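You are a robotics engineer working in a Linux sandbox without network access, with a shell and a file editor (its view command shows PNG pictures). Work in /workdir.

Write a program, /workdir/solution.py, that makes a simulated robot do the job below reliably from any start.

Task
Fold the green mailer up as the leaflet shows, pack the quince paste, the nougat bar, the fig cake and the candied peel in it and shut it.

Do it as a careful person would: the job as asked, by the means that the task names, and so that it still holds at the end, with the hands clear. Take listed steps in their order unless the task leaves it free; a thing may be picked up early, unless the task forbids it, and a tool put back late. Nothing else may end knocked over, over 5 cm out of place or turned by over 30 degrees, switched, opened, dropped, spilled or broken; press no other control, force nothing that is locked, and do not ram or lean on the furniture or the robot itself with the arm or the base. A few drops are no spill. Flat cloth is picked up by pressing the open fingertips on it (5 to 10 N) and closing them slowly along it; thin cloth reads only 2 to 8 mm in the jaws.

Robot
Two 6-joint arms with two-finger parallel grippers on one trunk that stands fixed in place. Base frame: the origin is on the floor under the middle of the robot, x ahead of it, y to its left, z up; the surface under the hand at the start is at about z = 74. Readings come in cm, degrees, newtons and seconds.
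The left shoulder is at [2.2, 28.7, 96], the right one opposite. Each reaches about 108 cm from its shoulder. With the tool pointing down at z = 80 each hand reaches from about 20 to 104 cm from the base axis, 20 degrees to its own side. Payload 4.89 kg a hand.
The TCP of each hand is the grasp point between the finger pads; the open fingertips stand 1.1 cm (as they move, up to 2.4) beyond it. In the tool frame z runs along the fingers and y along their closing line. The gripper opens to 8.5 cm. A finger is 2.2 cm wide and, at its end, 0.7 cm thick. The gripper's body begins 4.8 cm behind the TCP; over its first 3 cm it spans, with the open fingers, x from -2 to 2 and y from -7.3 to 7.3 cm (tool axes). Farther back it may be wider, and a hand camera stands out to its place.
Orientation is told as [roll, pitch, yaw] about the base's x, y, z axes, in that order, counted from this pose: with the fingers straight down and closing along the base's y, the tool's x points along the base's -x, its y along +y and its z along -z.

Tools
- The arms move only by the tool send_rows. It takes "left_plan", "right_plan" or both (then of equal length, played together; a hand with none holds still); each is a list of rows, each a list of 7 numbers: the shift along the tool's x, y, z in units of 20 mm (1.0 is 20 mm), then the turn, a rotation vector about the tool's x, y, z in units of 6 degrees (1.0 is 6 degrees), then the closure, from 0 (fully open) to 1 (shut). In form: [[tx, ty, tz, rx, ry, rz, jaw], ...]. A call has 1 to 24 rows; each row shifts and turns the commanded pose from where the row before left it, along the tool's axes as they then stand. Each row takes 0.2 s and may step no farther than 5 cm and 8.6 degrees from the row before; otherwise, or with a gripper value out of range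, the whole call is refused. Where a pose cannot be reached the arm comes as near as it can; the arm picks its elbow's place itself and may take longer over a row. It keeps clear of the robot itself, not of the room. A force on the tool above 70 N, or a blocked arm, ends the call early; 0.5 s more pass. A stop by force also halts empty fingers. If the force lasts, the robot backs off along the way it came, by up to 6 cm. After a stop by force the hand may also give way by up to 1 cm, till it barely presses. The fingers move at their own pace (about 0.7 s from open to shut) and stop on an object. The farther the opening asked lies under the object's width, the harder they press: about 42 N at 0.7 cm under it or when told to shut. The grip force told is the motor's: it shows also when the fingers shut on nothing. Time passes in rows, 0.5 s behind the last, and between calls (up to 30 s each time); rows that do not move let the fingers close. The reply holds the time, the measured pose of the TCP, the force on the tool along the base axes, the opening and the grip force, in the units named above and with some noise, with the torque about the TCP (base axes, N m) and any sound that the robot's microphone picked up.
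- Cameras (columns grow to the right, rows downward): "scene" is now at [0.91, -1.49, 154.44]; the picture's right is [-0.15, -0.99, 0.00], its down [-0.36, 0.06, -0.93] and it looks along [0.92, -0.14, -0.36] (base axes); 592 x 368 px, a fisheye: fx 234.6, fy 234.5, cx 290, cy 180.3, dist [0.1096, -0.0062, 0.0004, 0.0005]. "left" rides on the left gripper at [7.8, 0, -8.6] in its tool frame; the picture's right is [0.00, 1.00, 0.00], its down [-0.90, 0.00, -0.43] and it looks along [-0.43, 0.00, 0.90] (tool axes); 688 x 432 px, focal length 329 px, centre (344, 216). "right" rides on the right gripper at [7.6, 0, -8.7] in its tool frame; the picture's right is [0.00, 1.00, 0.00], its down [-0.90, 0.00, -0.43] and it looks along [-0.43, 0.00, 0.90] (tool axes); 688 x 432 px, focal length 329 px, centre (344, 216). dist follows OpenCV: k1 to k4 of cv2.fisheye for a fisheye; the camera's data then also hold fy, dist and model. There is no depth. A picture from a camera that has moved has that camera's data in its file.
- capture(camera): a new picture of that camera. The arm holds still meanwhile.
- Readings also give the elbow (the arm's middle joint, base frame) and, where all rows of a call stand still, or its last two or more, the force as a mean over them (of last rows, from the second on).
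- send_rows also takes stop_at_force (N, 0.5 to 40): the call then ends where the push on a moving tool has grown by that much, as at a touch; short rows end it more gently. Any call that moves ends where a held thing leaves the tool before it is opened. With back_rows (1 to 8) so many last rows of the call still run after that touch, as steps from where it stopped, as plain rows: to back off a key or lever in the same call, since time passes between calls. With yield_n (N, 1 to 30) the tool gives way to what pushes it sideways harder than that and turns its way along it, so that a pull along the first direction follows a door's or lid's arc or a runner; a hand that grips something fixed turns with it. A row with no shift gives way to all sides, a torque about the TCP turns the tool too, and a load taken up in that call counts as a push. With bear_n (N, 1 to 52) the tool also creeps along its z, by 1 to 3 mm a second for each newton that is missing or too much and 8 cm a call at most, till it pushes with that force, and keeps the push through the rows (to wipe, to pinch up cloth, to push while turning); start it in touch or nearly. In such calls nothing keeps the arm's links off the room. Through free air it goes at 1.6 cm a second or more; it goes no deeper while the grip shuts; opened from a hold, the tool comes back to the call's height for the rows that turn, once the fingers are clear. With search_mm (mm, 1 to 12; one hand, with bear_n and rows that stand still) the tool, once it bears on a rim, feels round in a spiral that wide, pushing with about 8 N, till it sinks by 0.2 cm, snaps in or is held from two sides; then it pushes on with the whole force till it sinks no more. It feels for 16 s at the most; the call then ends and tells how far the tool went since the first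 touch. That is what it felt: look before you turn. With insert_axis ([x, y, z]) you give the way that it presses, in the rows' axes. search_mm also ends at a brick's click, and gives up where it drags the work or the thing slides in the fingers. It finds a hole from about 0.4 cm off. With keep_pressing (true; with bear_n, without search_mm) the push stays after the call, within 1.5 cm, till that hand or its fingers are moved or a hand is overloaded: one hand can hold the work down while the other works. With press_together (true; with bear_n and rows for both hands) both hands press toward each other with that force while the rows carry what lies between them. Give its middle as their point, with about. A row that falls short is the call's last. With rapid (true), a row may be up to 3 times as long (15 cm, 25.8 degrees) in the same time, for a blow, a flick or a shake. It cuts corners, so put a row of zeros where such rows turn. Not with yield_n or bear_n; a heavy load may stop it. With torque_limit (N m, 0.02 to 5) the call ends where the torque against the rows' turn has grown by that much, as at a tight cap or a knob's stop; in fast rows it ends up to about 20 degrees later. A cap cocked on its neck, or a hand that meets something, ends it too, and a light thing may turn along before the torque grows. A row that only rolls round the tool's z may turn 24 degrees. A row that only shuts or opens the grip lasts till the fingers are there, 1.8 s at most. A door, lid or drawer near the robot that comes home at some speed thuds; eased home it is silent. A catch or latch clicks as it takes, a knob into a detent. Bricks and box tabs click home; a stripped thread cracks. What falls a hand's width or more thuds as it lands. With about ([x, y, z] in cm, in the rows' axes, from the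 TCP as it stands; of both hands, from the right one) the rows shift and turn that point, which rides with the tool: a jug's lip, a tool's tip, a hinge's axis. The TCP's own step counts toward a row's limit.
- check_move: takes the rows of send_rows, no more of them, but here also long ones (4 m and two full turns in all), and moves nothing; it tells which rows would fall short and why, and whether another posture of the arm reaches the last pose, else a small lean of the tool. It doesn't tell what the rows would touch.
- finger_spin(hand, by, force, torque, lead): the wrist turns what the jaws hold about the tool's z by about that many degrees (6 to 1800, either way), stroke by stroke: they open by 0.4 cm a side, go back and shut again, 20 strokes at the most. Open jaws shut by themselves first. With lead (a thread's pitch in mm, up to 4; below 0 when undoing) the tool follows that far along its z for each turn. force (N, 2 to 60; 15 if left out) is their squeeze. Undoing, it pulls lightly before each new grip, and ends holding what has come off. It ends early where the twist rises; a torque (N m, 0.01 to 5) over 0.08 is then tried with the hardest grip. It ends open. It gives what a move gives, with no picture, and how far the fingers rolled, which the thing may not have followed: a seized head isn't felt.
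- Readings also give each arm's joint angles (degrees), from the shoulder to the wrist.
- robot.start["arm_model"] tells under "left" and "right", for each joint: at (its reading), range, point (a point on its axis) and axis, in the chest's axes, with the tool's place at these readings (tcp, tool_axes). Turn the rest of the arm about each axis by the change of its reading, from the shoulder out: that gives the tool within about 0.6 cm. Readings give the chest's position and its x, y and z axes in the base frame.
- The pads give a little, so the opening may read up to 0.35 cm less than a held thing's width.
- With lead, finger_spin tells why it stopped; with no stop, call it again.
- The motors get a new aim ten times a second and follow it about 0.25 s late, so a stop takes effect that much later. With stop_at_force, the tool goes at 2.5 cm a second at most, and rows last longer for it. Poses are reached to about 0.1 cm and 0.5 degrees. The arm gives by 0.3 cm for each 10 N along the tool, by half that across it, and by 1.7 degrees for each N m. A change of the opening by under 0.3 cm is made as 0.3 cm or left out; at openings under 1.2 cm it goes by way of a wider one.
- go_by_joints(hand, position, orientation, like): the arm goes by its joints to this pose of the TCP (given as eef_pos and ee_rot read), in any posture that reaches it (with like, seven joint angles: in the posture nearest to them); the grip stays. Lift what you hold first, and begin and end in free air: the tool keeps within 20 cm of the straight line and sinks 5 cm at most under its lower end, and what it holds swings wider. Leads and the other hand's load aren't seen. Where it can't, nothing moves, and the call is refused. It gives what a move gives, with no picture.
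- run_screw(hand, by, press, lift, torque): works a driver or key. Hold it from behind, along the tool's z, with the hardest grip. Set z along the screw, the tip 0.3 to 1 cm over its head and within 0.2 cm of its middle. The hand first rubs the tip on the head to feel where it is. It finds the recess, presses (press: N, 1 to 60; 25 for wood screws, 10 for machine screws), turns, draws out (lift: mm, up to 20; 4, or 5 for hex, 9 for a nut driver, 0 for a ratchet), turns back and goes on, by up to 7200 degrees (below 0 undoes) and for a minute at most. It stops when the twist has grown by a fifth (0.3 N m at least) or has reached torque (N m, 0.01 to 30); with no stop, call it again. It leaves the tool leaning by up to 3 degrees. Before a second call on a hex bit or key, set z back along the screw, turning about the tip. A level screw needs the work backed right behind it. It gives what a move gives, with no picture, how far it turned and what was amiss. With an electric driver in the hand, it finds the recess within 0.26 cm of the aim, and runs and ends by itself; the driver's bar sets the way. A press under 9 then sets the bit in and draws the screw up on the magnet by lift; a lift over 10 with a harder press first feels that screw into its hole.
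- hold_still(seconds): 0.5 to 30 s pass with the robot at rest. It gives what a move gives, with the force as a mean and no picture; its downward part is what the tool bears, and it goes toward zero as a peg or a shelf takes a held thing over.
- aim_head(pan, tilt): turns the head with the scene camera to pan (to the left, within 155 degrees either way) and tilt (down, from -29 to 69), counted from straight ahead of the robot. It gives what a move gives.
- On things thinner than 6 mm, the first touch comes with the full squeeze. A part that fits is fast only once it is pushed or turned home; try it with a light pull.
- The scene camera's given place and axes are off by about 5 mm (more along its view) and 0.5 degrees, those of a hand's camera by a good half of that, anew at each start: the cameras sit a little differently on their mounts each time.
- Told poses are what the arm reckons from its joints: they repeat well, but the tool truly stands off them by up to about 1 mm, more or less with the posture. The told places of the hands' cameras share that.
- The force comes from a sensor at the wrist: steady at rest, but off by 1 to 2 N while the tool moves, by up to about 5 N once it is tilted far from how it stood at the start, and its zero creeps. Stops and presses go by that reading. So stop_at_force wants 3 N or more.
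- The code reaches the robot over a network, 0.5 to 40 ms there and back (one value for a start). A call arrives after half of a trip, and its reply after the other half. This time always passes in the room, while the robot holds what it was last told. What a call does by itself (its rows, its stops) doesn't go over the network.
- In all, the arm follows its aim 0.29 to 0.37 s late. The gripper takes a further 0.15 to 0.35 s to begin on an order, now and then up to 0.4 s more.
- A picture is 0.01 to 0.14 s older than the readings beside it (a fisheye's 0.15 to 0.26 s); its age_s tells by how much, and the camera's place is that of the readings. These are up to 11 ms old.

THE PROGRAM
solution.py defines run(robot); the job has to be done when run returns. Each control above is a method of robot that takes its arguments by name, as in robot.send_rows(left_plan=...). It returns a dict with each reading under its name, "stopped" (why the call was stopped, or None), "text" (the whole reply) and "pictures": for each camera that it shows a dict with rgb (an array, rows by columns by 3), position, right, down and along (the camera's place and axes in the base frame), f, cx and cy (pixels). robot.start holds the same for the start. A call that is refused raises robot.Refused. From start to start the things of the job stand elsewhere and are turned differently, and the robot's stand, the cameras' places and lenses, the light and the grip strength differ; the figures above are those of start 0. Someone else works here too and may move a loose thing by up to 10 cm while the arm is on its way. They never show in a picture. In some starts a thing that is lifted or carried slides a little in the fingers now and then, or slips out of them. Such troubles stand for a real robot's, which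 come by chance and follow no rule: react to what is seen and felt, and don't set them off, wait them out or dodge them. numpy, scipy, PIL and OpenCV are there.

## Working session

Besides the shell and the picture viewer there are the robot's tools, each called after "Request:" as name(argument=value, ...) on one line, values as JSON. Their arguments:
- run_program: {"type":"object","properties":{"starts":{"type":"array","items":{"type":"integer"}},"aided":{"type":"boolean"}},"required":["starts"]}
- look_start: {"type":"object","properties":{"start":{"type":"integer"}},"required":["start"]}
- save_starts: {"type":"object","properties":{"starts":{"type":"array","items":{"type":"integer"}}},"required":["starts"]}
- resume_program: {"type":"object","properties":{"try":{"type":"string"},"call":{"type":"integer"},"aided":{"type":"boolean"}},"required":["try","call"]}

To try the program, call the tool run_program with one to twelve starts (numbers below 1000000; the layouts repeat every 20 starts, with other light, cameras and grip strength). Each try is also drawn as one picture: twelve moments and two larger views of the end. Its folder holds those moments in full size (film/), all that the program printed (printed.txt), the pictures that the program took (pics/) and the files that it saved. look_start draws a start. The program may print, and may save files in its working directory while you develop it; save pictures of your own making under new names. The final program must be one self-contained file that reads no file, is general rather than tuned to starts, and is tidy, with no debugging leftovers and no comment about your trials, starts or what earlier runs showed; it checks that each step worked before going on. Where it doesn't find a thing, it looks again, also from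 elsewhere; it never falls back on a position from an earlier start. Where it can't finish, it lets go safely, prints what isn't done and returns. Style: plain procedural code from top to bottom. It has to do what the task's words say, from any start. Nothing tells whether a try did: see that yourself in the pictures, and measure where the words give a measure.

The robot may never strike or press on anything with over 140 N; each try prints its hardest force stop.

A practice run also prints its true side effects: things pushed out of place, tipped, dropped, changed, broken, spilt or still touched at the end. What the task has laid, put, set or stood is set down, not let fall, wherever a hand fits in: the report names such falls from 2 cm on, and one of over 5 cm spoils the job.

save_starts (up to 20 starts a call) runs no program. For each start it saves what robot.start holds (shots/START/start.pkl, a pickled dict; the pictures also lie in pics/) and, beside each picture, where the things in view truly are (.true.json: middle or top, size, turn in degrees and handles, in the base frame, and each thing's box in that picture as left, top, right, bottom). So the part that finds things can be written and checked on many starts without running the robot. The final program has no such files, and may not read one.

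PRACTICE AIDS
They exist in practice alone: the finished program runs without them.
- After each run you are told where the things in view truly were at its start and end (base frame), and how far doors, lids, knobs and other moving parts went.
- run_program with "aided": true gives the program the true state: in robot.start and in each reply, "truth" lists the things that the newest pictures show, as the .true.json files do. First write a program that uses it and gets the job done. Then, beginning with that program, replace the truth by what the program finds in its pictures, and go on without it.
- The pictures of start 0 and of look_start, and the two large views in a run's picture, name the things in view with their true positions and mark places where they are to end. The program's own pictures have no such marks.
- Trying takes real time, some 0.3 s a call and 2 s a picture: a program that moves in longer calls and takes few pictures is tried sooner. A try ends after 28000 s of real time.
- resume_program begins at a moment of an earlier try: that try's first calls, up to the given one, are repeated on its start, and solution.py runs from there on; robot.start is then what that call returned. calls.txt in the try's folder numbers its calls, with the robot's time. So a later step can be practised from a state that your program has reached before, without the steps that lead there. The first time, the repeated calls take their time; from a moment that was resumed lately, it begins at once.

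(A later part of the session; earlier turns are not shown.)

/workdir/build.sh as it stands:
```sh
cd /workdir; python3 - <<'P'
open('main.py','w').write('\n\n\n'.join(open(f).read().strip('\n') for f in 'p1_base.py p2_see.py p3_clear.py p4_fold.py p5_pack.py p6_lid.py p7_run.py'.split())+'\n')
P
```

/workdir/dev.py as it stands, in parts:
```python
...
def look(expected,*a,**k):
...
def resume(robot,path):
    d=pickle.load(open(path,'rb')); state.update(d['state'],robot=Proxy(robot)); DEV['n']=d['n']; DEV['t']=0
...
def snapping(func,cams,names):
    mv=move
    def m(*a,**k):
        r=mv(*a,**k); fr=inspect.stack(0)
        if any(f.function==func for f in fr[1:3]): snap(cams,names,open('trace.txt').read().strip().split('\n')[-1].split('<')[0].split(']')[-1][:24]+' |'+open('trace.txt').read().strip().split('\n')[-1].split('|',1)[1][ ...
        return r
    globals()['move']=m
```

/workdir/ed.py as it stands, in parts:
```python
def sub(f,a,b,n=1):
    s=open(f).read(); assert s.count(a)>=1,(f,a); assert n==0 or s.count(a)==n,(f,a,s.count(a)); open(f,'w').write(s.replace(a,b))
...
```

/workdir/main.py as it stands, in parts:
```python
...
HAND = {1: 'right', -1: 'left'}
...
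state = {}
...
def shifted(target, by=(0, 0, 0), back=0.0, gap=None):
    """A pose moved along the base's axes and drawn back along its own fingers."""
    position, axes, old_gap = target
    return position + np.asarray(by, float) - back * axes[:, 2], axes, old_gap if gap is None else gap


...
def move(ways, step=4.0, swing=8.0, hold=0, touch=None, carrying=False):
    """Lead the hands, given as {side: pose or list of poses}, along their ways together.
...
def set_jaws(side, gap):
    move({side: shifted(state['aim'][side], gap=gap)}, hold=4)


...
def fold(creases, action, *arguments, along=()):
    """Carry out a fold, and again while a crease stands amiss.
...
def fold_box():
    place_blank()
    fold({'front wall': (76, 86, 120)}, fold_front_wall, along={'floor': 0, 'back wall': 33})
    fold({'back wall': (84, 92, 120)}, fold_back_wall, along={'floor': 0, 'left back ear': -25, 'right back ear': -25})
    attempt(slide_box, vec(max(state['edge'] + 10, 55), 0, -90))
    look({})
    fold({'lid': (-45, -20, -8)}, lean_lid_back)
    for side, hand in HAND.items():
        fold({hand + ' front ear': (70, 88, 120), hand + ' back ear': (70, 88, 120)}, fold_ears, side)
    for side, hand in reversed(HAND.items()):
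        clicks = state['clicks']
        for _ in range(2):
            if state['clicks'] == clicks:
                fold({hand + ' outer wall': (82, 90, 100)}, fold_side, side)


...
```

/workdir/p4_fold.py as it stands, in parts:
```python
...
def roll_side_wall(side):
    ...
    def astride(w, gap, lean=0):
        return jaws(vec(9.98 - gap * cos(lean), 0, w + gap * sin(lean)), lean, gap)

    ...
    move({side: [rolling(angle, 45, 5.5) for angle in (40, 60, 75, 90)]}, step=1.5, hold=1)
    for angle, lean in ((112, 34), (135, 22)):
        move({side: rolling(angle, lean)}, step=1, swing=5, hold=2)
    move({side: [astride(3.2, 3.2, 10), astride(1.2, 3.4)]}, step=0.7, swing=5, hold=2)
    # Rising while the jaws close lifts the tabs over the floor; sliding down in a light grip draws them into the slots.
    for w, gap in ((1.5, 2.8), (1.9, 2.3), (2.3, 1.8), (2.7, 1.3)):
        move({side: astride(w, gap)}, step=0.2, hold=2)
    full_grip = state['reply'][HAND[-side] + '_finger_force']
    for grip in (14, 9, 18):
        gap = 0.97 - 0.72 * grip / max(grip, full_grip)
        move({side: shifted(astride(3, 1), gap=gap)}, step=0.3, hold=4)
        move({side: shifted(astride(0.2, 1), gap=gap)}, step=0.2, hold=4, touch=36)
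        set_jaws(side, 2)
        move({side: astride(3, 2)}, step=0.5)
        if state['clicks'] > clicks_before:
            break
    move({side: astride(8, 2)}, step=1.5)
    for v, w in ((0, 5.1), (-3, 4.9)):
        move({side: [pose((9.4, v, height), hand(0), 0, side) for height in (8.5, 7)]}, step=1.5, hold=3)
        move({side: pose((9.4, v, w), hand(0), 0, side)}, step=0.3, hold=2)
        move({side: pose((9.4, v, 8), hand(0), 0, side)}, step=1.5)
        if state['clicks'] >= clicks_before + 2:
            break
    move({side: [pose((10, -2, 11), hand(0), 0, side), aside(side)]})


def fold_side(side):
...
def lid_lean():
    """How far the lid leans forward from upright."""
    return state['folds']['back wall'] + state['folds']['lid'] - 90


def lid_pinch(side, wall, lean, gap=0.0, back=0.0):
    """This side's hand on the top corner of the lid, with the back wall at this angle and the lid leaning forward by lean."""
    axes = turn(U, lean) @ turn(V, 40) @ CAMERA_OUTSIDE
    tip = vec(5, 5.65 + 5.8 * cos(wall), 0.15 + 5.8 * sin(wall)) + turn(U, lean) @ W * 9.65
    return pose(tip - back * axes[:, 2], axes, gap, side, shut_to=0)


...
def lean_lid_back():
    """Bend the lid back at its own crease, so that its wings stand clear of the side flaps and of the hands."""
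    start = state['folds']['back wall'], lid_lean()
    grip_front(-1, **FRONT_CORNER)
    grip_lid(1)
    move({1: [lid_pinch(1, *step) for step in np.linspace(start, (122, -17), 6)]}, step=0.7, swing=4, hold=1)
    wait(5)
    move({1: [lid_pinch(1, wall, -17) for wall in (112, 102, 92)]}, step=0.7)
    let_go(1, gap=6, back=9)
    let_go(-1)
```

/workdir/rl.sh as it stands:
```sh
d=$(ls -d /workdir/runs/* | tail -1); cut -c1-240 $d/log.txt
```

Request:
resume_program(try="060_start222", call=85, aided=true)

```text
start 222: the program ran to its end; ended at 254 s after 52 calls; force stops 0; side effects: none; picture: runs/069_start222/film.png
truly, at the start (base frame, cm): green mailer middle [66.0, -10.1, 74.1], turned -91.0 degrees; quince paste middle [71.8, 21.7, 74.9], turned 14.0 degrees; green mailer inside top [66.4, -10.1, 74.3], turned -91.0 degrees; nougat bar middle [87.4, 9.5, 74.8], turned -157.0 degrees; fig cake middle [55.8, -45.0, 74.9], turned -163.0 degrees; candied peel middle [66.6, -39.1, 74.8], turned -16.0 degrees; green mailer right front ear middle [57.4, -21.9, 74.1], turned to -0.0 degrees (shut 90.0, open 0.0); green mailer left inner wall middle [66.3, 9.1, 74.1], turned to 0.0 degrees (shut 90.0, open 0.0); green mailer right inner wall middle [65.7, -29.2, 74.1], turned to 0.0 degrees (shut 90.0, open 0.0); green mailer left wall top middle [66.3, 5.9, 74.1], turned to 0.0 degrees (shut 90.0, open 0.0); green mailer right wall top middle [65.8, -26.1, 74.1], turned to 0.0 degrees (shut 90.0, open 0.0); green mailer left front ear middle [57.8, 2.0, 74.1], turned to -0.0 degrees (shut 90.0, open 0.0); green mailer right outer wall middle [65.8, -22.8, 74.1], turned to -0.0 degrees (shut 90.0, open 0.0); green mailer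 left outer wall middle [66.2, 2.7, 74.1], turned to -0.0 degrees (shut 90.0, open 0.0); green mailer front wall middle [57.5, -10.0, 74.1], turned to 0.0 degrees (shut 90.0, open 0.0); green mailer left back ear middle [74.6, 1.8, 74.1], turned to 0.0 degrees (shut 90.0, open 0.0)
truly, at the end (base frame, cm): green mailer middle [55.8, -0.1, 74.2], turned -93.0 degrees; quince paste middle [66.1, 38.5, 74.9], turned 14.0 degrees; green mailer inside top [56.2, -0.1, 74.3], turned -93.0 degrees; nougat bar middle [78.3, 37.9, 74.8], turned -157.0 degrees; fig cake middle [55.8, -45.0, 74.9], turned -163.0 degrees; candied peel middle [66.6, -39.1, 74.8], turned -16.0 degrees; green mailer left lid wing middle [60.7, 10.5, 85.4], turned to 0.1 degrees (shut 90.0, open 0.0); green mailer right lid wing middle [59.7, -11.1, 85.5], turned to 0.0 degrees (shut 90.0, open 0.0); green mailer tuck flap middle [58.8, -0.3, 93.3], turned to 1.1 degrees (shut 90.0, open 0.0); green mailer lid middle [60.2, -0.3, 85.4], turned to 7.4 degrees (shut 90.0, open 0.0); green mailer left front ear middle [50.0, 12.2, 76.8], turned to -5.5 degrees (shut 90.0, open 0.0); green mailer right front ear middle [48.8, -11.7, 76.8], turned to -5.5 degrees (shut 90.0, open 0.0); green mailer left back ear middle [62.9, 11.3, 77.0], turned to -23.9 degrees (shut 90.0, open 0.0); green mailer right back ear middle [61.7, -12.2, 77.0], turned to -23.9 degrees (shut 90.0, open 0.0); green mailer left wall top middle [56.6, 15.9, 74.2], turned to -0.7 degrees (shut 90.0, open 0.0); green mailer right wall top middle [55.0, -16.1, 74.2], turned to 0.2 degrees (shut 90.0, open 0.0)
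truly, parts that move: green mailer right front ear turns from 90 (shut) to 0 (open) degrees: -0 at the start, -17.3 to -0 on the way, -5.5 at the end; green mailer left inner wall turns from 90 (shut) to 0 (open) degrees: 0 at the start, 0 to 0.8 on the way, 0.6 at the end; green mailer right inner wall turns from 90 (shut) to 0 (open) degrees: 0 at the start, 0 to 0 on the way, 0 at the end; green mailer left wall top turns from 90 (shut) to 0 (open) degrees: 0 at the start, -0.8 to 0 on the way, -0.7 at the end; green mailer right wall top turns from 90 (shut) to 0 (open) degrees: 0 at the start, 0 to 0.3 on the way, 0.2 at the end; green mailer left front ear turns from 90 (shut) to 0 (open) degrees: -0 at the start, -17.3 to 0.1 on the way, -5.5 at the end; green mailer right outer wall turns from 90 (shut) to 0 (open) degrees: -0 at the start, -0 to 0.1 on the way, 0 at the end; green mailer left outer wall turns from 90 (shut) to 0 (open) degrees: -0 at the start, -0 to 0.3 on the way, 0.1 at the end
```

```bash
cd /workdir; sh rl.sh | cut -c1-190
```

```text
#89  fold_back_wall:711 |l - |l -18.0 -0.0 1.6 F 0 -1 -0 g8.53/0 |r 15.1 24.9 6.0 F -0 1 1 g0.00/16 LBE=0.1 LLW=0.1 lid=0.2 RBE=0.0 RLW=0.1 
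#93  fold_back_wall:712 |l - |l -17.8 0.0 0.7 F 1 -9 28 g8.57/1 |r 15.1 24.9 6.0 F -0 1 0 g0.00/17 LBE=0.1 LLW=0.1 lid=0.2 RBE=0.0 RLW=0.1 
#97  fold_back_wall:713 |l - |l -17.8 0.0 0.7 F 3 -8 27 g8.57/1 |r 6.5 25.0 6.0 F -0 0 -0 g0.00/16 LBE=0.1 LLW=0.1 lid=0.2 RBE=0.0 RLW=0.1 
#102  fold_back_wall:714 |l - |l -17.8 0.1 0.8 F 2 -7 26 g8.60/1 |r 1.9 -6.5 12.0 F 0 1 -0 g0.00/16 LBE=-0.0 LLW=0.1 lid=6.4 RLW=0.1 
#106  fold_back_wall:715 |l - |l -17.8 0.1 0.8 F 2 -6 26 g8.60/1 |r 1.1 1.6 3.8 F -1 -2 19 g0.00/12 BW=143.3 LBE=-11.9 LLW=0.1 lid=13.9 RBE=-11.9 RLW=0.1 
#110  fold_back_wall:716 |l - |l -17.8 0.1 0.8 F 2 -6 26 g8.60/0 |r 1.1 1.5 3.4 F 0 -2 22 g0.00/12 BW=147.6 LBE=-23.4 LLW=0.1 lid=10.6 RBE=-23.4 RLW=0.1 
#115  fold_back_wall:718 |l - |l -17.8 0.1 0.7 F 0 -6 25 g8.60/1 |r 22.1 9.0 24.0 F -1 0 0 g0.00/16 BW=92.5 LBE=-23.9 LLW=0.1 lid=7.4 RLW=0.0 
#119  fold_back_wall:720 |l - |l -21.7 0.0 13.6 F 1 -1 -1 g8.53/0 |r 22.1 9.0 24.0 F -1 1 0 g0.00/16 BW=92.5 LBE=-23.9 LLW=0.1 lid=7.4 RLW=0.0 
#124 [197] look place 55.7 -0.2 -92.9 err -0.14 -0.10 0.1 ag 0.96 clicks 0 F=1/1 FW=82/81 BW=94/92 lid=6/7 RFE=-3/-6 LFE=-5/-6 RBE=-26/-24 LBE=-26/-24
#130 [217] look place 55.7 -0.2 -92.8 err -0.05 -0.12 0.2 ag 0.96 clicks 0 F=3/3 BW=96/92 RBE=-25/-24 LBE=-24/-24
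#136 [237] look place 55.7 -0.2 -92.9 err -0.06 -0.09 0.1 ag 0.96 clicks 0 F=1/1 BW=94/92 RBE=-25/-24 LBE=-22/-24
```

```bash
cd /workdir; cat p5_pack.py p6_lid.py
```

```text
# ---------------------------------------------------------------- packing

# Each carton's row in the box (its v) and how far the hand leans away from the lid there.
ROWS = {'quince paste': (2.6, 25), 'nougat bar': (-1.9, 10), 'fig cake': (-1.9, 10), 'candied peel': (2.6, 25)}


def slot(name):
    return vec(7.05 - SWEETS[name][0][0] / 2, ROWS[name][0], 0.3)


def pack(name):
    """Set a carton in its corner, tilted a little so that the hand clears the side wall."""
    side, pitch, (length, _, height) = state['side'][name], ROWS[name][1], SWEETS[name][0]
    tilt = turn(V, -8)

    def at(bottom, gap=length - 0.5):
        tip = bottom + length / 2 * sin(8) * W + tilt @ W * (height - 0.8)
        return pose(tip, tilt @ turn(U, pitch) @ CAMERA_FRONT, gap, side, shut_to=length - 0.5)

    move({side: pose((30, -2, 22), CAMERA_FRONT, OPEN, side)})
    pick(name, side, pitch, (0, 2))
    home = slot(name)
    move({side: [at(vec(30, -2, 2.6)), at(vec(21, -2, 2.6)), at(vec(18, -2, 7.3)), at(home + 7 * W), at(home + 2.5 * W)]},
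         step=2.5, hold=1, carrying=True)
    if not holding(side):
        raise Trouble(f'the {name} slipped out')
    move({side: at(home + 0.1 * W)}, step=0.7, hold=1, touch=6, carrying=True)
    set_jaws(side, length + 0.4)
    move({side: [at(home + tilt @ W * 7, length + 0.4), at(home + 12 * W, length + 0.4), aside(side, OPEN)]}, step=2.5)
# ---------------------------------------------------------------- shutting the lid

def lid_top(lean):
    """The middle of the tuck flap's crease, with the lid leaning forward from upright by this angle."""
    return vec(0, 5.65 - 10.94 * sin(lean), 5.95 + 10.94 * cos(lean))


def fold_wing(side):
    """Fold this side's wing forward, while the other hand sets the lid upright and holds it so."""
    axes = turn(V, 50) @ CAMERA_FRONT

    def at(angle):
        return pushing(vec(8.7, 5.6, np.interp(angle, (95, 155), (12.6, 11.5))), vec(cos(angle), -sin(angle), 0),
                       vec(-sin(angle), -cos(angle), 0), 4, axes, side)

    grip_lid(-side)
    if lid_lean() < -10:
        move({-side: [lid_pinch(-side, 90, lean) for lean in (-10, 0, 10, 20, 28)]}, step=1, swing=4, hold=12)
    move({-side: lid_pinch(-side, 90, 0)}, step=1, swing=4)
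    move({side: [aside(side), pose((20, 10, 13), axes, 0, side), at(-35)]})
    move({side: [at(angle) for angle in (0, 20, 45, 70, 95, 120, 140, 158)]}, step=1, hold=2)
    wait(6)
    move({side: [at(angle) for angle in (130, 110, 90, 70)] + [pose((18, 1, 13), axes, 0, side), aside(side)]}, step=2)
    let_go(-side, gap=6, back=9)


def fold_tuck():
    """Pinch the tuck flap and turn it forward about its crease, leaning the lid back to give the wrist room."""
    def at(fold, lean, gap=0.0, back=0.0):
        flap = turn(U, fold + lean)
        axes = flap @ turn(V, 10) @ CAMERA_OUTSIDE
        return pose(lid_top(lean) + flap @ vec(3, 0, 1.7) - back * axes[:, 2], axes, gap, shut_to=0)

    start = max(0.0, state['folds']['tuck flap']), lid_lean()
    grip_front(-1, **FRONT_CORNER)
    move({1: [at(*start, OPEN, 7), at(*start, OPEN, 0.5)]}, step=3, hold=1)
    move({1: at(*start)}, hold=5)
    if not 0.15 < finger_gap(1) < 0.6:
        raise Trouble('the tuck flap is not between the fingers')
    move({1: [at(*p) for p in np.linspace(start, (124, -44), 13)]}, swing=5, hold=1)
    wait(6)
    move({1: [at(*p) for p in np.linspace((114, -44), (71, -14), 7)]}, swing=5)
    let_go(1, gap=4.2, back=7)
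    move({1: pose((12, -4, 26), turn(U, 20) @ turn(V, 20) @ CAMERA_OUTSIDE, OPEN)})
    let_go(-1)


def shut_lid():
    """Carry the lid down with the jaws astride its top corner, one finger on the lid and one on the tuck flap."""
    def hand(pitch, far_tip, gap):
        axes = turn(U, pitch) @ CAMERA_OUTSIDE
        return pose(far_tip + axes[:, 1] * gap / 2, axes, gap)

    def behind(lean, v=0.0, w=0.0):
        return hand(np.interp(lean, (-20, 12), (0, -20)), lid_top(lean) + vec(1, 0.15 + v, w - 1.3), OPEN)

    def astride(lean, fold, reach=3.2):
        pitch = max(-20, lean - (180 - fold) / 2)
        spread = pitch - lean + 180 - fold
        gap = reach * (sin(spread) + cos(spread) * sin(lean - pitch) / cos(lean - pitch)) + 0.3
        near_tip = lid_top(lean) + turn(U, lean + fold) @ vec(1, 0.15, reach)
        return hand(pitch, near_tip + turn(U, pitch) @ V * gap, gap)

    def on_lid(lean, pitch, gap):
        return hand(pitch, vec(1, 5.65, 5.95) + turn(U, lean) @ vec(0, 0.15, 7.75), gap)

    def backstop(v=0.0, w=0.0):
        axes = turn(W, 35) @ turn(V, 55) @ CAMERA_FRONT
        return pose((-1, 5.8 + tip_radius(axes, V) + v, 2.8 + w), axes, 0, -1)

    lean = lid_lean()
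    grip_front(-1, **FRONT_CORNER)
    move({1: [behind(lean, 2, 7), behind(lean, 2)]}, step=3, hold=1)
    move({1: [behind(angle) for angle in np.linspace(lean, 12, 4)]}, step=1, hold=1)
    for step in ((13, 72, 4.3), (14, 82, 4.2), (15, 92, 4.0), (16, 102, 3.7), (17, 111, 3.3)):
        move({1: astride(*step)}, step=0.7, swing=4, hold=3)
    let_go(-1, back=10)
    beside = pose((24, 8, 17), turn(W, 20) @ turn(V, 40) @ CAMERA_FRONT, 0, -1)
    move({-1: [aside(-1), beside, backstop(6, 3), backstop(1.5)]})
    move({-1: backstop()}, step=0.5, hold=1)
    move({1: [astride(angle, 111) for angle in (26, 35, 44, 53)]}, step=0.7, swing=4)
    if move({1: [astride(angle, 111) for angle in (59, 65, 71)]}, step=0.4, swing=4, hold=1, touch=9):
        raise Trouble('the lid met something on its way down')
    move({1: [on_lid(72, 24, 4.2), on_lid(74, 10, 4.6)]}, step=0.5, swing=4)
    move({1: [on_lid(angle, 5, 5.5) for angle in (80, 86, 93)]}, step=0.3, swing=4, touch=14)
    wait(4)
    move({1: shifted(state['aim'][1], 8 * W), -1: [backstop(5, 3), beside]}, step=3)
```

```bash
cd /workdir; cat ed.py; cp main.py main_v2.py; python3 - <<'E'
from ed import *
sub('p4_fold.py','''    for grip in (14, 9, 18):
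        gap = 0.97 - 0.72 * grip / max(grip, full_grip)
        move({side: shifted(astride(3, 1), gap=gap)}, step=0.3, hold=4)
        move({side: shifted(astride(0.2, 1), gap=gap)}, step=0.2, hold=4, touch=36)
        set_jaws(side, 2)
        move({side: astride(3, 2)}, step=0.5)
        if state['clicks'] > clicks_before:
            break
    move({side: astride(8, 2)}, step=1.5)
''','''    for grip in (18, 14, 20):
        gap = 0.97 - 0.72 * grip / max(grip, full_grip)
        move({side: shifted(astride(4.3, 1), gap=state['aim'][side][2])}, step=0.5)
        set_jaws(side, gap)
        move({side: shifted(astride(0.3, 1), gap=gap)}, step=0.2, hold=4, touch=36)
        set_jaws(side, 2)
        if state['clicks'] > clicks_before:
            break
    move({side: shifted(astride(8, 1), gap=2)}, step=1)
''')
sub('p4_fold.py','(122, -17), 6)','(112, -12), 6)')
sub('p4_fold.py','lid_pinch(1, wall, -17) for wall in (112, 102, 92)','lid_pinch(1, wall, -12) for wall in (102, 92)')
sub('p7_run.py',"{'lid': (-45, -20, -8)}","{'lid': (-40, -10, -3)}")
sub('p6_lid.py',"""    if lid_lean() < -10:
        move({-side: [lid_pinch(-side, 90, lean) for lean in (-10, 0, 10, 20, 28)]}, step=1, swing=4, hold=12)""","""    if lid_lean() < -5:
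        move({-side: [lid_pinch(-side, 90, lean) for lean in (0, 10, 22)]}, step=1, swing=4, hold=12)""")
E
sh build.sh; cat > solution.py <<'E'
exec(compile(open('/workdir/dev.py').read(),'dev.py','exec'))
def run(robot):
    resume(robot,'/workdir/runs/060_start222/s0111_lean_lid_back.pkl')
    fold({'lid': (-40, -10, -3)}, lean_lid_back)
    for side, hand in HAND.items():
        fold({hand + ' front ear': (70, 88, 120), hand + ' back ear': (70, 88, 120)}, fold_ears, side)
    snapping('roll_side_wall',['right','scene','left'],['left outer','left wall','left inner','back wall'])
    fold_side(-1)
    look({'left outer wall':90})
E
```

```text
def sub(f,a,b,n=1):
    s=open(f).read(); assert s.count(a)>=1,(f,a); assert n==0 or s.count(a)==n,(f,a,s.count(a)); open(f,'w').write(s.replace(a,b))
def between(f,a,b,new):
    s=open(f).read(); i=s.index(a); j=s.index(b,i) if b else len(s); open(f,'w').write(s[:i]+new+s[j:])
```

Request:
resume_program(try="060_start222", call=111, aided=true)

```text
start 222: the program ran to its end; ended at 453 s after 193 calls; force stops 0; side effects: none; picture: runs/070_start222/film.png
truly, at the start (base frame, cm): green mailer middle [66.0, -10.1, 74.1], turned -91.0 degrees; quince paste middle [71.8, 21.7, 74.9], turned 14.0 degrees; green mailer inside top [66.4, -10.1, 74.3], turned -91.0 degrees; nougat bar middle [87.4, 9.5, 74.8], turned -157.0 degrees; fig cake middle [55.8, -45.0, 74.9], turned -163.0 degrees; candied peel middle [66.6, -39.1, 74.8], turned -16.0 degrees; green mailer right front ear middle [57.4, -21.9, 74.1], turned to -0.0 degrees (shut 90.0, open 0.0); green mailer left inner wall middle [66.3, 9.1, 74.1], turned to 0.0 degrees (shut 90.0, open 0.0); green mailer right inner wall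 middle [65.7, -29.2, 74.1], turned to 0.0 degrees (shut 90.0, open 0.0); green mailer left wall top middle [66.3, 5.9, 74.1], turned to 0.0 degrees (shut 90.0, open 0.0); green mailer right wall top middle [65.8, -26.1, 74.1], turned to 0.0 degrees (shut 90.0, open 0.0); green mailer left front ear middle [57.8, 2.0, 74.1], turned to -0.0 degrees (shut 90.0, open 0.0); green mailer right outer wall middle [65.8, -22.8, 74.1], turned to -0.0 degrees (shut 90.0, open 0.0); green mailer left outer wall middle [66.2, 2.7, 74.1], turned to -0.0 degrees (shut 90.0, open 0.0); green mailer front wall middle [57.5, -10.0, 74.1], turned to 0.0 degrees (shut 90.0, open 0.0); green mailer left back ear middle [74.6, 1.8, 74.1], turned to 0.0 degrees (shut 90.0, open 0.0)
truly, at the end (base frame, cm): green mailer middle [57.8, 0.2, 74.1], turned -90.0 degrees; quince paste middle [66.1, 38.5, 74.9], turned 14.0 degrees; green mailer inside top [58.2, 0.2, 74.3], turned -90.0 degrees; nougat bar middle [78.3, 37.9, 74.8], turned -157.0 degrees; fig cake middle [55.8, -45.0, 74.9], turned -163.0 degrees; candied peel middle [66.6, -39.1, 74.8], turned -16.0 degrees; green mailer left lid wing middle [64.3, 11.0, 85.5], turned to 0.1 degrees (shut 90.0, open 0.0); green mailer right lid wing middle [64.3, -10.7, 85.5], turned to 0.0 degrees (shut 90.0, open 0.0); green mailer tuck flap middle [65.3, 0.2, 93.4], turned to -1.2 degrees (shut 90.0, open 0.0); green mailer left wall top middle [57.8, 9.7, 79.9], turned to 93.1 degrees (shut 90.0, open 0.0); green mailer lid middle [64.3, 0.2, 85.4], turned to -4.9 degrees (shut 90.0, open 0.0); green mailer left outer wall middle [57.8, 10.0, 77.1], turned to 89.5 degrees (shut 90.0, open 0.0); green mailer left inner wall middle [57.8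, 9.3, 77.1], turned to 86.2 degrees (shut 90.0, open 0.0); green mailer left front ear middle [54.7, 9.7, 76.9], turned to 89.5 degrees (shut 90.0, open 0.0); green mailer right front ear middle [54.6, -9.5, 76.9], turned to 85.9 degrees (shut 90.0, open 0.0); green mailer left back ear middle [61.1, 9.7, 77.0], turned to 89.5 degrees (shut 90.0, open 0.0)
truly, parts that move: green mailer right front ear turns from 90 (shut) to 0 (open) degrees: -0 at the start, -5.5 to 146.8 on the way, 85.9 at the end; green mailer left inner wall turns from 90 (shut) to 0 (open) degrees: 0 at the start, 0 to 103.2 on the way, 86.2 at the end; green mailer right inner wall turns from 90 (shut) to 0 (open) degrees: 0 at the start, 0 to 0.2 on the way, 0.2 at the end; green mailer left wall top turns from 90 (shut) to 0 (open) degrees: 0 at the start, -0.6 to 98.3 on the way, 93.1 at the end; green mailer right wall top turns from 90 (shut) to 0 (open) degrees: 0 at the start, 0 to 0.9 on the way, 0.8 at the end; green mailer left front ear turns from 90 (shut) to 0 (open) degrees: -0 at the start, -5.5 to 147.9 on the way, 89.5 at the end; green mailer right outer wall turns from 90 (shut) to 0 (open) degrees: -0 at the start, -0 to 11.7 on the way, 0.3 at the end; green mailer left outer wall turns from 90 (shut) to 0 (open) degrees: -0 at the start, -0 to 90.4 on the way, 89.5 at the end
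```

```bash
cd /workdir; sh rl.sh | cut -c1-190
```

```text
#128 [244] look place 58.0 0.2 -89.7 err -0.07 -0.15 0.3 ag 0.97 clicks 0 FW=83/83 BW=90/90 lid=-10/-5 RFE=-11/-6 LFE=-4/-6 RBE=-27/-25 LBE=-27/-25
#147 [294] look place 57.9 0.2 -90.0 err 0.05 -0.10 0.0 ag 0.97 clicks 0 BW=85/85 RFE=90/86 RBE=90/85
#166 [344] look place 57.9 0.1 -90.1 err -0.02 -0.12 -0.1 ag 0.97 clicks 0 lid=-3/-5 LFE=90/87 LBE=89/85
#179  roll_side_wall:809 |l -22.1 -0.0 4.5 F 1 -2 -1 g5.47/0 |r 3.6 -5.7 2.7 F 0 0 -0 g0.27/17 BW=82.9 LIW=1.4 LOW=39.6 LWT=1.4 
#183  roll_side_wall:810 |l -11.0 -0.1 7.5 F -1 -2 -2 g5.44/0 |r 3.6 -5.7 2.7 F 2 -1 -0 g0.27/17 BW=82.9 LIW=7.9 LOW=90.4 LWT=10.0 
#187  roll_side_wall:811 |l -8.1 -0.0 4.6 F 0 -2 1 g5.51/1 |r 3.6 -5.7 2.7 F 1 1 -2 g0.31/18 BW=82.9 LIW=11.0 LOW=90.4 LWT=72.4 
#191  roll_side_wall:813 |l -8.1 0.0 4.1 F 1 -1 1 g4.62/2 |r 3.6 -5.7 2.7 F 0 1 -2 g0.27/17 BW=83.7 LIW=18.8 LOW=90.4 LWT=86.3 
  !! #192 roll_side_wall:813<fold_side:843 stopped in row 5 (left hand): the held thing left the tool; the commanded pose is now the measured one
#196  roll_side_wall:813 |l -8.4 0.0 3.4 F 1 -0 2 g3.54/1 |r 3.5 -5.7 2.8 F 0 1 -2 g0.31/17 BW=84.5 LIW=38.0 LOW=90.0 LWT=92.2 
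#200  roll_side_wall:814 |l -8.4 0.0 1.3 F -2 0 3 g3.43/3 |r 3.5 -5.7 2.8 F 2 0 -1 g0.27/17 BW=85.8 LIW=54.2 LOW=90.3 LWT=97.8 
  !! #201 roll_side_wall:817<fold_side:843 stopped in row 4 (left hand): the held thing left the tool; the commanded pose is now the measured one
#205  roll_side_wall:817 |l -8.7 0.1 1.5 F -2 2 -2 g2.75/3 |r 3.6 -5.7 2.9 F 2 0 0 g0.27/17 BW=86.0 LIW=60.2 LOW=90.2 LWT=98.3 
#209  roll_side_wall:817 |l -8.9 0.0 1.9 F -1 1 -3 g2.55/6 |r 3.5 -5.7 2.9 F 1 0 1 g0.27/18 BW=86.0 LIW=63.4 LOW=89.0 LWT=97.1 tilt 2
#213  roll_side_wall:817 |l -9.1 0.0 2.2 F -3 2 -3 g2.11/7 |r 3.6 -5.7 2.9 F 4 -1 2 g0.31/17 BW=85.9 LIW=81.5 LOW=88.9 LWT=84.4 tilt 3
#217  roll_side_wall:817 |l -9.3 0.0 2.6 F -1 2 -3 g1.67/11 |r 3.5 -5.7 3.0 F 3 -1 4 g0.27/17 BW=85.9 LIW=95.3 LOW=89.1 LWT=75.4 tilt 3
#221  roll_side_wall:821 |l -9.4 0.0 4.3 F 0 1 -7 g1.56/7 |r 3.5 -5.6 3.4 F 3 -2 13 g0.31/18 BW=85.9 LIW=99.3 LOW=89.3 LWT=73.0 tilt 8
#225  set_jaws:190 |l -9.5 0.0 4.3 F -1 1 -7 g1.39/22 |r 3.5 -5.6 3.4 F 2 -2 14 g0.31/17 BW=85.9 LIW=103.2 LOW=89.5 LWT=71.1 tilt 8
#229  roll_side_wall:823 |l -9.4 0.1 1.4 F -3 -3 20 g0.95/19 |r 3.6 -5.7 2.7 F 3 2 -3 g0.31/17 BW=85.9 LIW=100.8 LOW=90.3 LWT=79.6 tilt 1
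#233  set_jaws:190 |l -9.5 0.2 1.6 F 1 0 0 g2.04/0 |r 3.5 -5.7 2.8 F -0 0 -1 g0.27/17 BW=87.8 LIW=99.5 LOW=89.6 LWT=79.7 
#237  roll_side_wall:821 |l -9.4 0.1 4.3 F 1 0 -0 g2.04/0 |r 3.5 -5.7 2.8 F -0 0 -1 g0.27/18 BW=87.8 LIW=99.5 LOW=89.6 LWT=79.7 
#241  set_jaws:190 |l -9.5 0.1 4.3 F -2 1 -0 g0.95/15 |r 3.6 -5.7 2.8 F 3 -0 -1 g0.31/17 BW=87.9 LIW=100.5 LOW=90.2 LWT=79.9 
#245  roll_side_wall:823 |l -9.5 0.2 1.0 F -4 2 17 g0.92/14 |r 3.6 -5.7 2.7 F 3 0 -2 g0.31/17 BW=87.9 LIW=100.4 LOW=90.4 LWT=80.0 tilt 1
#249  set_jaws:190 |l -9.5 0.2 1.0 F 1 1 0 g1.97/0 |r 3.5 -5.7 2.8 F -0 0 -1 g0.27/17 BW=88.0 LIW=99.2 LOW=89.6 LWT=80.0 
#253  roll_side_wall:821 |l -9.4 0.1 4.2 F 1 -0 -1 g1.97/0 |r 3.5 -5.7 2.8 F 0 0 -1 g0.27/16 BW=88.0 LIW=99.2 LOW=89.6 LWT=80.0 
#257  set_jaws:190 |l -9.5 0.1 4.2 F -2 1 -1 g0.95/12 |r 3.5 -5.7 2.8 F 3 -0 -1 g0.27/17 BW=88.0 LIW=100.2 LOW=90.3 LWT=80.1 
#261  roll_side_wall:823 |l -9.5 0.3 0.8 F -4 0 15 g0.92/12 |r 3.6 -5.7 2.8 F 3 -0 -2 g0.31/17 BW=88.0 LIW=100.2 LOW=90.4 LWT=80.2 tilt 1
#265  set_jaws:190 |l -9.5 0.3 0.8 F 1 0 0 g1.97/0 |r 3.5 -5.7 2.8 F 0 0 -1 g0.27/17 BW=88.1 LIW=98.9 LOW=89.6 LWT=80.3 tilt 1
#269  roll_side_wall:827 |l -9.5 0.1 7.8 F 1 -1 -0 g1.97/0 |r 3.5 -5.7 2.8 F 0 0 -1 g0.27/17 BW=88.1 LIW=98.9 LOW=89.6 LWT=80.3 tilt 1
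#273  roll_side_wall:829 |l -9.4 0.1 6.8 F 1 0 1 g0.00/18 |r 3.5 -5.7 2.8 F 1 -0 -1 g0.27/17 BW=88.1 LIW=98.9 LOW=89.6 LWT=80.3 tilt 1
#277  roll_side_wall:830 |l -9.3 0.1 6.1 F 1 -5 27 g0.00/12 |r 3.5 -5.7 2.7 F -0 1 -3 g0.27/17 LIW=86.2 LOW=90.3 LWT=94.2 tilt 1
#281  roll_side_wall:831 |l -9.4 0.1 7.8 F 1 1 -0 g0.00/18 |r 3.5 -5.7 2.8 F 0 -0 -1 g0.27/18 BW=88.1 LIW=86.3 LOW=89.5 LWT=93.0 tilt 1
#285  roll_side_wall:829 |l -9.3 -2.8 6.8 F 1 0 1 g0.00/18 |r 3.5 -5.7 2.8 F 0 0 -1 g0.27/17 BW=88.1 LIW=86.3 LOW=89.5 LWT=93.0 tilt 1
#289  roll_side_wall:830 |l -9.3 -2.9 6.1 F 1 -3 27 g0.00/12 |r 3.5 -5.7 2.7 F -0 1 -3 g0.27/18 BW=88.1 LIW=86.1 LOW=90.2 LWT=94.3 tilt 1
#293  roll_side_wall:831 |l -9.4 -3.0 7.9 F 1 0 -1 g0.00/18 |r 3.5 -5.7 2.8 F -0 -1 -2 g0.27/17 BW=88.1 LIW=86.2 LOW=89.5 LWT=93.1 tilt 1
#297  roll_side_wall:834 |l -25.1 -3.0 19.0 F 1 -1 -1 g0.00/18 |r 3.5 -5.7 2.8 F -0 -0 -1 g0.27/17 BW=88.1 LIW=86.2 LOW=89.5 LWT=93.1 tilt 1
#304 [452] look place 57.8 -0.1 -89.9 err -0.04 -0.25 0.1 ag 0.96 clicks 0 FW=90/90 TF=-4/-1 LBE=89/90 LOW=91/90 LWT=90/93 LIW=90/86
```

```bash
cd /workdir; python3 - <<'E'
from ed import *
sub('p4_fold.py','''    for grip in (18, 14, 20):
        gap = 0.97 - 0.72 * grip / max(grip, full_grip)
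        move({side: shifted(astride(4.3, 1), gap=state['aim'][side][2])}, step=0.5)
''','''    for w, grip in ((3, 15), (4.3, 20), (4.3, 12)):
        gap = 0.97 - 0.72 * grip / max(grip, full_grip)
        move({side: shifted(astride(w, 1), gap=state['aim'][side][2])}, step=0.5)
''')
sub('p4_fold.py','(112, -12), 6)','(114, -13), 6)')
sub('p4_fold.py','lid_pinch(1, wall, -12) for wall in (102, 92)','lid_pinch(1, wall, -13) for wall in (103, 92)')
sub('p7_run.py',"{'lid': (-40, -10, -3)}","{'lid': (-40, -7, 0)}")
sub('p6_lid.py',"""    if lid_lean() < -5:
        move({-side: [lid_pinch(-side, 90, lean) for lean in (0, 10, 22)]}, step=1, swing=4, hold=12)
""","")
E
sh build.sh; echo "exec(compile(open('/workdir/dev.py').read(),'dev.py','exec'))" > solution.py; cat p2_see.py
```

```text
# ---------------------------------------------------------------- seeing

# The right half of the blank. Each panel has its parent, the crease it turns about (a point and the axis)
# and its outline. The floor's own angle is its tilt when the half-folded blank rocks back onto its lid.
HALF_BLANK = {
    'floor': (None, (0, 5.65), -U, [(9.83, -5.65), (9.83, 5.65)]),
    'front wall': ('floor', (0, -5.65), -U, [(9.5, -11.32), (9.5, -5.65)]),
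    'back wall': ('floor', (0, 5.65), U, [(9.5, 5.65), (9.5, 11.45)]),
    'lid': ('back wall', (0, 11.45), U, [(8.7, 11.45), (8.7, 22.39)]),
    'tuck flap': ('lid', (0, 22.39), U, [(8.17, 22.39), (8.17, 25.7), (7.45, 26.9), (6.3, 27.4)]),
    '# front ear': ('front wall', (9.5, 0), -V,
                    [(9.5, -5.85), (14.57, -5.85), (14.57, -9.6), (12.1, -10.95), (9.5, -11.1)]),
    '# back ear': ('back wall', (9.5, 0), -V, [(9.5, 5.85), (14.57, 5.85), (14.57, 9.6), (12.1, 10.95), (9.5, 11.1)]),
    '# outer wall': ('floor', (9.83, 0), -V, [(9.83, -5.7), (15.64, -5.7), (15.64, 5.7), (9.83, 5.7)]),
    '# wall top': ('# outer wall', (15.64, 0), -V, [(15.64, -5.3), (16.31, -5.3), (16.31, 5.3), (15.64, 5.3)]),
    '# inner wall': ('# wall top', (16.31, 0), -V, [(16.31, -5.25), (21.72, -5.0), (21.72, 5.0), (16.31, 5.25)]),
    '# wing': ('lid', (8.7, 0), -V,
               [(8.7, 11.75), (10, 12.2), (11.3, 13.25), (12.5, 14.75), (13.45, 16.5), (13.45, 20.05), (8.7, 21.7)]),
}


def whole_blank():
    panels = {}
    for name, (parent, point, axis, outline) in HALF_BLANK.items():
        point, outline = vec(*point, 0.15), np.array([(*corner, 0.15) for corner in outline])
        if '#' not in name:
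            panels[name] = parent, point, axis, np.vstack([outline, outline[::-1] * (-1, 1, 1)])
            continue
        for side, hand in HAND.items():
            mirror = vec(side, 1, 1)
            panels[name.replace('#', hand)] = parent.replace('#', hand), point * mirror, axis * side, outline * mirror
    return panels


PANELS = whole_blank()
FLAT = dict.fromkeys(PANELS, 0.0)


def folded_panels(place, folds):
    """The outline and the normal of each panel in the base frame."""
    frames, result = {None: (turn(W, place[2]), to_base((0, 0, 0), place))}, []
    for name, (parent, point, axis, outline) in PANELS.items():
        (axes, origin), bend = frames[parent], turn(axis, folds[name])
        axes, origin = frames[name] = axes @ bend, origin + axes @ (point - bend @ point)
        result.append((origin + outline @ axes.T, axes[:, 2]))
    return result


def capture(side):
    """A picture of this hand's camera, with masks of its green parts and of what the open fingers leave free."""
    picture = dict(state['robot'].capture(camera=HAND[side])['pictures'][HAND[side]], side=side)
    picture['smooth'] = cv2.GaussianBlur(picture['rgb'].astype(np.float32), (0, 0), 0.8)
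    red, green, blue = cv2.split(picture['smooth'])
    picture['green'] = ((green > 1.15 * red + 3) & (green > blue)).astype(np.float32)
    picture['free'] = np.ones_like(red)
    finger = np.array([(1.3, 0.8), (0, 0.8), (0, 0.57), (0.4, 0.57), (0.3, 0.28), (0.31, 0.08), (0.52, 0.08),
                       (0.8, 0.33), (1.3, 0.52)])
    for sign in (1, -1):
        corners = finger * (sign, 1) * picture['f'] + (picture['cx'], picture['cy'])
        cv2.fillPoly(picture['free'], [corners.astype(np.int32)], 0)
    # What lies within the green, such as print, cut edges and cartons, tells nothing about the mailer's outline.
    joined = cv2.morphologyEx(picture['green'], cv2.MORPH_CLOSE, cv2.getStructuringElement(cv2.MORPH_ELLIPSE, (11, 11)))
    picture['telling'] = picture['free'] * (ndimage.binary_fill_holes(joined) == picture['green'])
    return picture


def camera_frame(picture, mount=None):
    """The camera's place and axes, corrected by how it sits on its mount (a shift and a turn in its own axes)."""
    mount = state['mount'][picture['side']] if mount is None else mount
    axes = np.array([picture['right'], picture['down'], picture['along']]).T
    return picture['position'] + axes @ mount[:3], axes @ turn(mount[3:], 1)


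def project(picture, points, mount=None):
    position, axes = camera_frame(picture, mount)
    local = (points - position) @ axes
    return picture['f'] * local[..., :2] / np.maximum(local[..., 2:], 1) + (picture['cx'], picture['cy'])


def on_plane(picture, pixels, height):
    position, axes = camera_frame(picture)
    local = (np.reshape(pixels, (-1, 2)) - (picture['cx'], picture['cy'])) / picture['f']
    rays = np.column_stack([local, np.ones(len(local))]) @ axes.T
    return position + rays * ((TABLE + height - position[2]) / np.minimum(rays[:, 2:], -0.01))


def from_above(picture, layer, xs, ys, height=0.0):
    """A layer of the picture as it falls on a level grid, with rows along x."""
    pixels = project(picture, np.stack(np.broadcast_arrays(xs[:, None], ys, TABLE + height), -1)).astype(np.float32)
    return cv2.remap(picture[layer], pixels, None, cv2.INTER_LINEAR)


def misfit(pictures, place, folds, blur, mounts=None):
    """Where the mailer, drawn in this place and with these folds, differs from the green in the pictures."""
    panels, parts = folded_panels(place, folds), []
    for picture in pictures:
        mount = mounts[picture['side']] if mounts else None
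        rows, columns = picture['green'].shape
        eye, size = camera_frame(picture, mount)[0], (columns // 4, rows // 4)
        drawn = np.zeros((2 * rows, 2 * columns), np.uint8)
        for outline, normal in panels:
            face = outline + 0.15 * normal * np.sign(normal @ (eye - outline[0]))
            cv2.fillPoly(drawn, [np.round((2 * project(picture, face, mount) + 0.5) * 16).astype(np.int32)], 255, shift=4)
        drawn = cv2.resize(drawn, (columns, rows), interpolation=cv2.INTER_AREA) / np.float32(255)
        difference = cv2.resize((drawn - picture['green']) * picture['telling'], size, interpolation=cv2.INTER_AREA)
        parts.append(cv2.GaussianBlur(difference, (0, 0), blur).ravel())
    return np.concatenate(parts)


def settle(errors, values, nudges, stiffness, blurs=(3, 3, 1.5, 1.5, 0.7, 0.7, 0.7)):
    """Gauss-Newton from coarse to fine; stiffness ties each value to its first guess."""
    first, values, tie = np.array(values, float), np.array(values, float), np.diag(stiffness) ** 2
    for blur in blurs:
        error = errors(values, blur)
        slopes = np.array([(errors(values + nudge, blur) - errors(values - nudge, blur)) / (2 * nudge.sum())
                           for nudge in np.diag(nudges)])
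        values -= np.linalg.solve(slopes @ slopes.T + tie, slopes @ error + tie @ (values - first))
    return values


def agreement(pictures, place, folds):
    """How well the drawn mailer is covered by green, from 0 to 1."""
    missing = np.maximum(misfit(pictures, place, folds, 0.3), 0).sum()
    whole = misfit([dict(picture, green=0 * picture['green']) for picture in pictures], place, folds, 0.3).sum()
    return 1 - (missing + 100) / (whole + 100)


def find_blank(pictures):
    """The place of the flat blank: its outline is tried at every yaw on a view from above."""
    xs, ys = np.arange(0, 130.0), np.arange(-85, 85.0)
    green = sum(from_above(p, 'green', xs, ys) * from_above(p, 'free', xs, ys) for p in pictures)
    seen = sum(from_above(p, 'free', xs, ys) for p in pictures)
    votes = ((2 * green - seen) / np.maximum(seen, 1)).astype(np.float32)
    tries = []
    for yaw in range(-180, 180, 5):
        shape = np.zeros((61, 61), np.float32)
        for outline, _ in folded_panels((30, 30, yaw), FLAT):
            cv2.fillPoly(shape, [np.round(outline[:, 1::-1]).astype(np.int32)], 1)
        _, score, _, (column, line) = cv2.minMaxLoc(cv2.matchTemplate(votes, shape, cv2.TM_CCORR))
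        tries.append((score, xs[line + 30], ys[column + 30], yaw))
    place = settle(lambda place, blur: misfit(pictures, place, FLAT, blur), max(tries)[1:], (0.1, 0.1, 0.3), [0.01] * 3)
    return place if agreement(pictures, place, FLAT) > 0.9 else None


def outlines(mask):
    return cv2.findContours(mask.astype(np.uint8), cv2.RETR_LIST, cv2.CHAIN_APPROX_SIMPLE)[0]


def find_sweets(pictures, height=1.75):
    """The x, y and yaw of each carton: a white label with the carton's colour round it. The nearest view counts."""
    found = {}
    for picture in pictures:
        red, green, blue = cv2.split(picture['smooth'])
        wood = (red > green) & (green > 1.22 * blue) & (green > 0.72 * red) & (red > 80)
        if not wood.any():
            continue
        balanced = picture['smooth'] * (WOOD / np.median(picture['smooth'][wood], axis=0)).astype(np.float32)
        hue, saturation, value = cv2.split(cv2.cvtColor(balanced, cv2.COLOR_RGB2HSV))
        pale = (saturation < 0.32) & ((hue < 130) | (saturation < 0.15))
        for contour in [contour for least in (100, 135, 170) for contour in outlines(pale & (value > least))]:
            hull = cv2.convexHull(contour)
            area = cv2.contourArea(hull)
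            corners = on_plane(picture, hull, height)[:, :2].astype(np.float32)
            (x, y), size, yaw = cv2.minAreaRect(corners)
            length, width, yaw = max(size), min(size), yaw + 90 * (size[1] > size[0])
            if not (area > 60 and x > state['edge'] and 3.4 < length < 6.5 and 1.5 < width < 3.8
                    and cv2.contourArea(corners) > 0.75 * length * width):
                continue
            rim = [(a * (length / 2 + out), b * (width / 2 + out), height) for out in (0.3, 0.5, 0.7, 0.9)
                   for t in np.linspace(-1, 1, 9) for a, b in ((t, 1), (t, -1), (1, t), (-1, t))]
            pixels = project(picture, to_base(rim, (x, y, yaw))).astype(np.float32)[None]
            free, rim_hue, rim_saturation = (cv2.remap(layer, pixels, None, cv2.INTER_NEAREST)
                                             for layer in (picture['free'], hue, saturation))
            for name, (_, (low, high), least) in SWEETS.items():
                share = np.mean((low < rim_hue) & (rim_hue < high) & (rim_saturation > least))
                if free.min() > 0 and share > 0.15 and area > found.get(name, [0])[0]:
                    found[name] = area, vec(x, y, yaw)
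    return {name: place for name, (_, place) in found.items()}


def find_edge(pictures):
    """The x of the table's near edge, where the wood gives way to the redder floor."""
    xs, ys, lines = np.arange(25, 75, 0.1), np.arange(-36, 37.0), []
    for picture in pictures:
        red, green, _ = cv2.split(from_above(picture, 'smooth', xs, ys))
        usable = (from_above(picture, 'free', xs, ys) > 0.99) & (green < red)
        lines.append(np.ma.array(green / (red + 1), mask=~usable))
    lines = np.ma.hstack(lines)
    seen = lines.count(axis=1) > 15
    xs, profile = xs[seen], np.ma.median(lines[seen], axis=1).filled()
    steps = np.convolve(profile, [1] * 15 + [-1] * 15, 'valid') / 15
    return xs[np.argmax(steps) + 15] if steps.max() > 0.08 else None


def guesses(name):
    """The angles to try for a crease; the three creases of a side wall are tried together."""
    if 'outer wall' not in name:
        return [{name: angle} for angle in range(-40, 91 if name == 'lid' else 161, 10)]
    names = name, name.replace('outer wall', 'wall top'), name.replace('outer', 'inner')
    sprung = [(outer, *rest) for outer in range(0, 76, 15) for rest in ((0, 0), (45, 10), (45, 40), (45, 75))]
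    return [dict(zip(names, angles)) for angles in sprung + [(90, 90, 90)]]


def fit_mailer(pictures, place, folds, changed):
    """The mailer's place and folds that best match the pictures; the changed creases may stand at any angle."""
    def cost(place, folds):
        return np.square(misfit(pictures, place, folds, 1)).sum()

    def errors(values, blur):
        return misfit(pictures, values[:3], dict(zip(folds, values[3:])), blur)

    expected, folds = dict(folds), dict(folds)
    for _ in range(2):
        for name in changed:
            folds.update(min(guesses(name), key=lambda guess: cost(place, {**folds, **guess})
                             + 0.05 * abs(guess[name] - expected[name])))
        place = settle(lambda place, blur: misfit(pictures, place, folds, blur), place, (0.2, 0.2, 0.6), [0.01] * 3,
                       blurs=(6, 4, 2))
    stiffness = [100 if name == 'floor' and name not in changed or 'top' in name else 0.1 for name in folds]
    values = settle(errors, [*place, *folds.values()], [0.1, 0.1, 0.3] + [2] * len(folds), [0.01] * 3 + stiffness,
                    blurs=(2, 1.5, 1, 0.7, 0.7))
    return values[:3], dict(zip(folds, values[3:]))


def take_pictures(poses):
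    move(poses, hold=2)
    return [capture(side) for side in HAND]


def survey(near=46, far=68, out=28):
    """Pictures of the whole table from both hands."""
    return [picture for x in (near, far)
            for picture in take_pictures({side: base_pose((out, x, 33), CAMERA_FRONT, OPEN, side) for side in HAND})]


def over_blank(place):
    """Pictures of the flat blank from its left and right."""
    middle = (*to_base((0, 4.5, 0), place)[:2], -90)
    return take_pictures({side: pose((18, -2, 31), turn(V, 10) @ CAMERA_OUTSIDE, OPEN, side, middle) for side in HAND})


def calibrate():
    """Find the blank, and from views with the wrists turned two ways, how each camera sits on its mount."""
    for where in ((46, 68, 28), (52, 76, 16), (42, 62, 40)):
        place = find_blank(survey(*where))
        if place is None:
            continue
        middle = (*to_base((0, 4.5, 0), place)[:2], -90)
        front = take_pictures({side: pose((15, -4, 31), CAMERA_FRONT, OPEN, side, middle) for side in HAND})
        sides = over_blank(place)
        first, second = find_blank(front), find_blank(sides)
        if first is None or second is None or np.hypot(*(first - second)[:2]) > 1.5:
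            continue
        values = settle(lambda v, blur: misfit(front + sides, v[:3], FLAT, blur, {1: v[3:9], -1: v[9:]}),
                        [*second] + [0] * 12, [0.1, 0.1, 0.3] + [0.1, 0.1, 0.2, 0.2, 0.2, 0.3] * 2, [0.01] * 3 + [1] * 12)
        state.update(place=values[:3], mount={1: values[3:9], -1: values[9:]})
        state['edge'] = find_edge(sides)
        if state['edge']:
            return
    raise Trouble('the flat mailer on its table was not found')


def look(expected):
    """Look at the mailer from both sides and bring its place and folds up to date; some creases were just moved."""
    folds = {**state['folds'], **expected}
    slant = {1: -75 if any('wing' in name for name in expected) else -25, -1: 25}
    for _ in range(3):
        pictures = take_pictures({side: [look_pose(side), look_pose(side, slant[side])] for side in HAND})
        move({side: look_pose(side) for side in HAND})
        place, fitted = fit_mailer(pictures, state['place'], folds, expected)
        if agreement(pictures, place, fitted) < 0.85:
            around = [state['place'] + (x, y, yaw) for x in range(-12, 13, 3) for y in range(-12, 13, 3)
                      for yaw in range(-40, 41, 10)]
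            place = min(around, key=lambda place: np.square(misfit(pictures, place, folds, 2)).sum())
            place, fitted = fit_mailer(pictures, place, folds, expected)
        moved = np.hypot(*(place - state['place'])[:2])
        state['place'] = place
        if moved < 4 and agreement(pictures, place, fitted) > 0.75:
            state['folds'] = fitted
            return pictures
    raise Trouble('the mailer is not to be seen as it should be')
```

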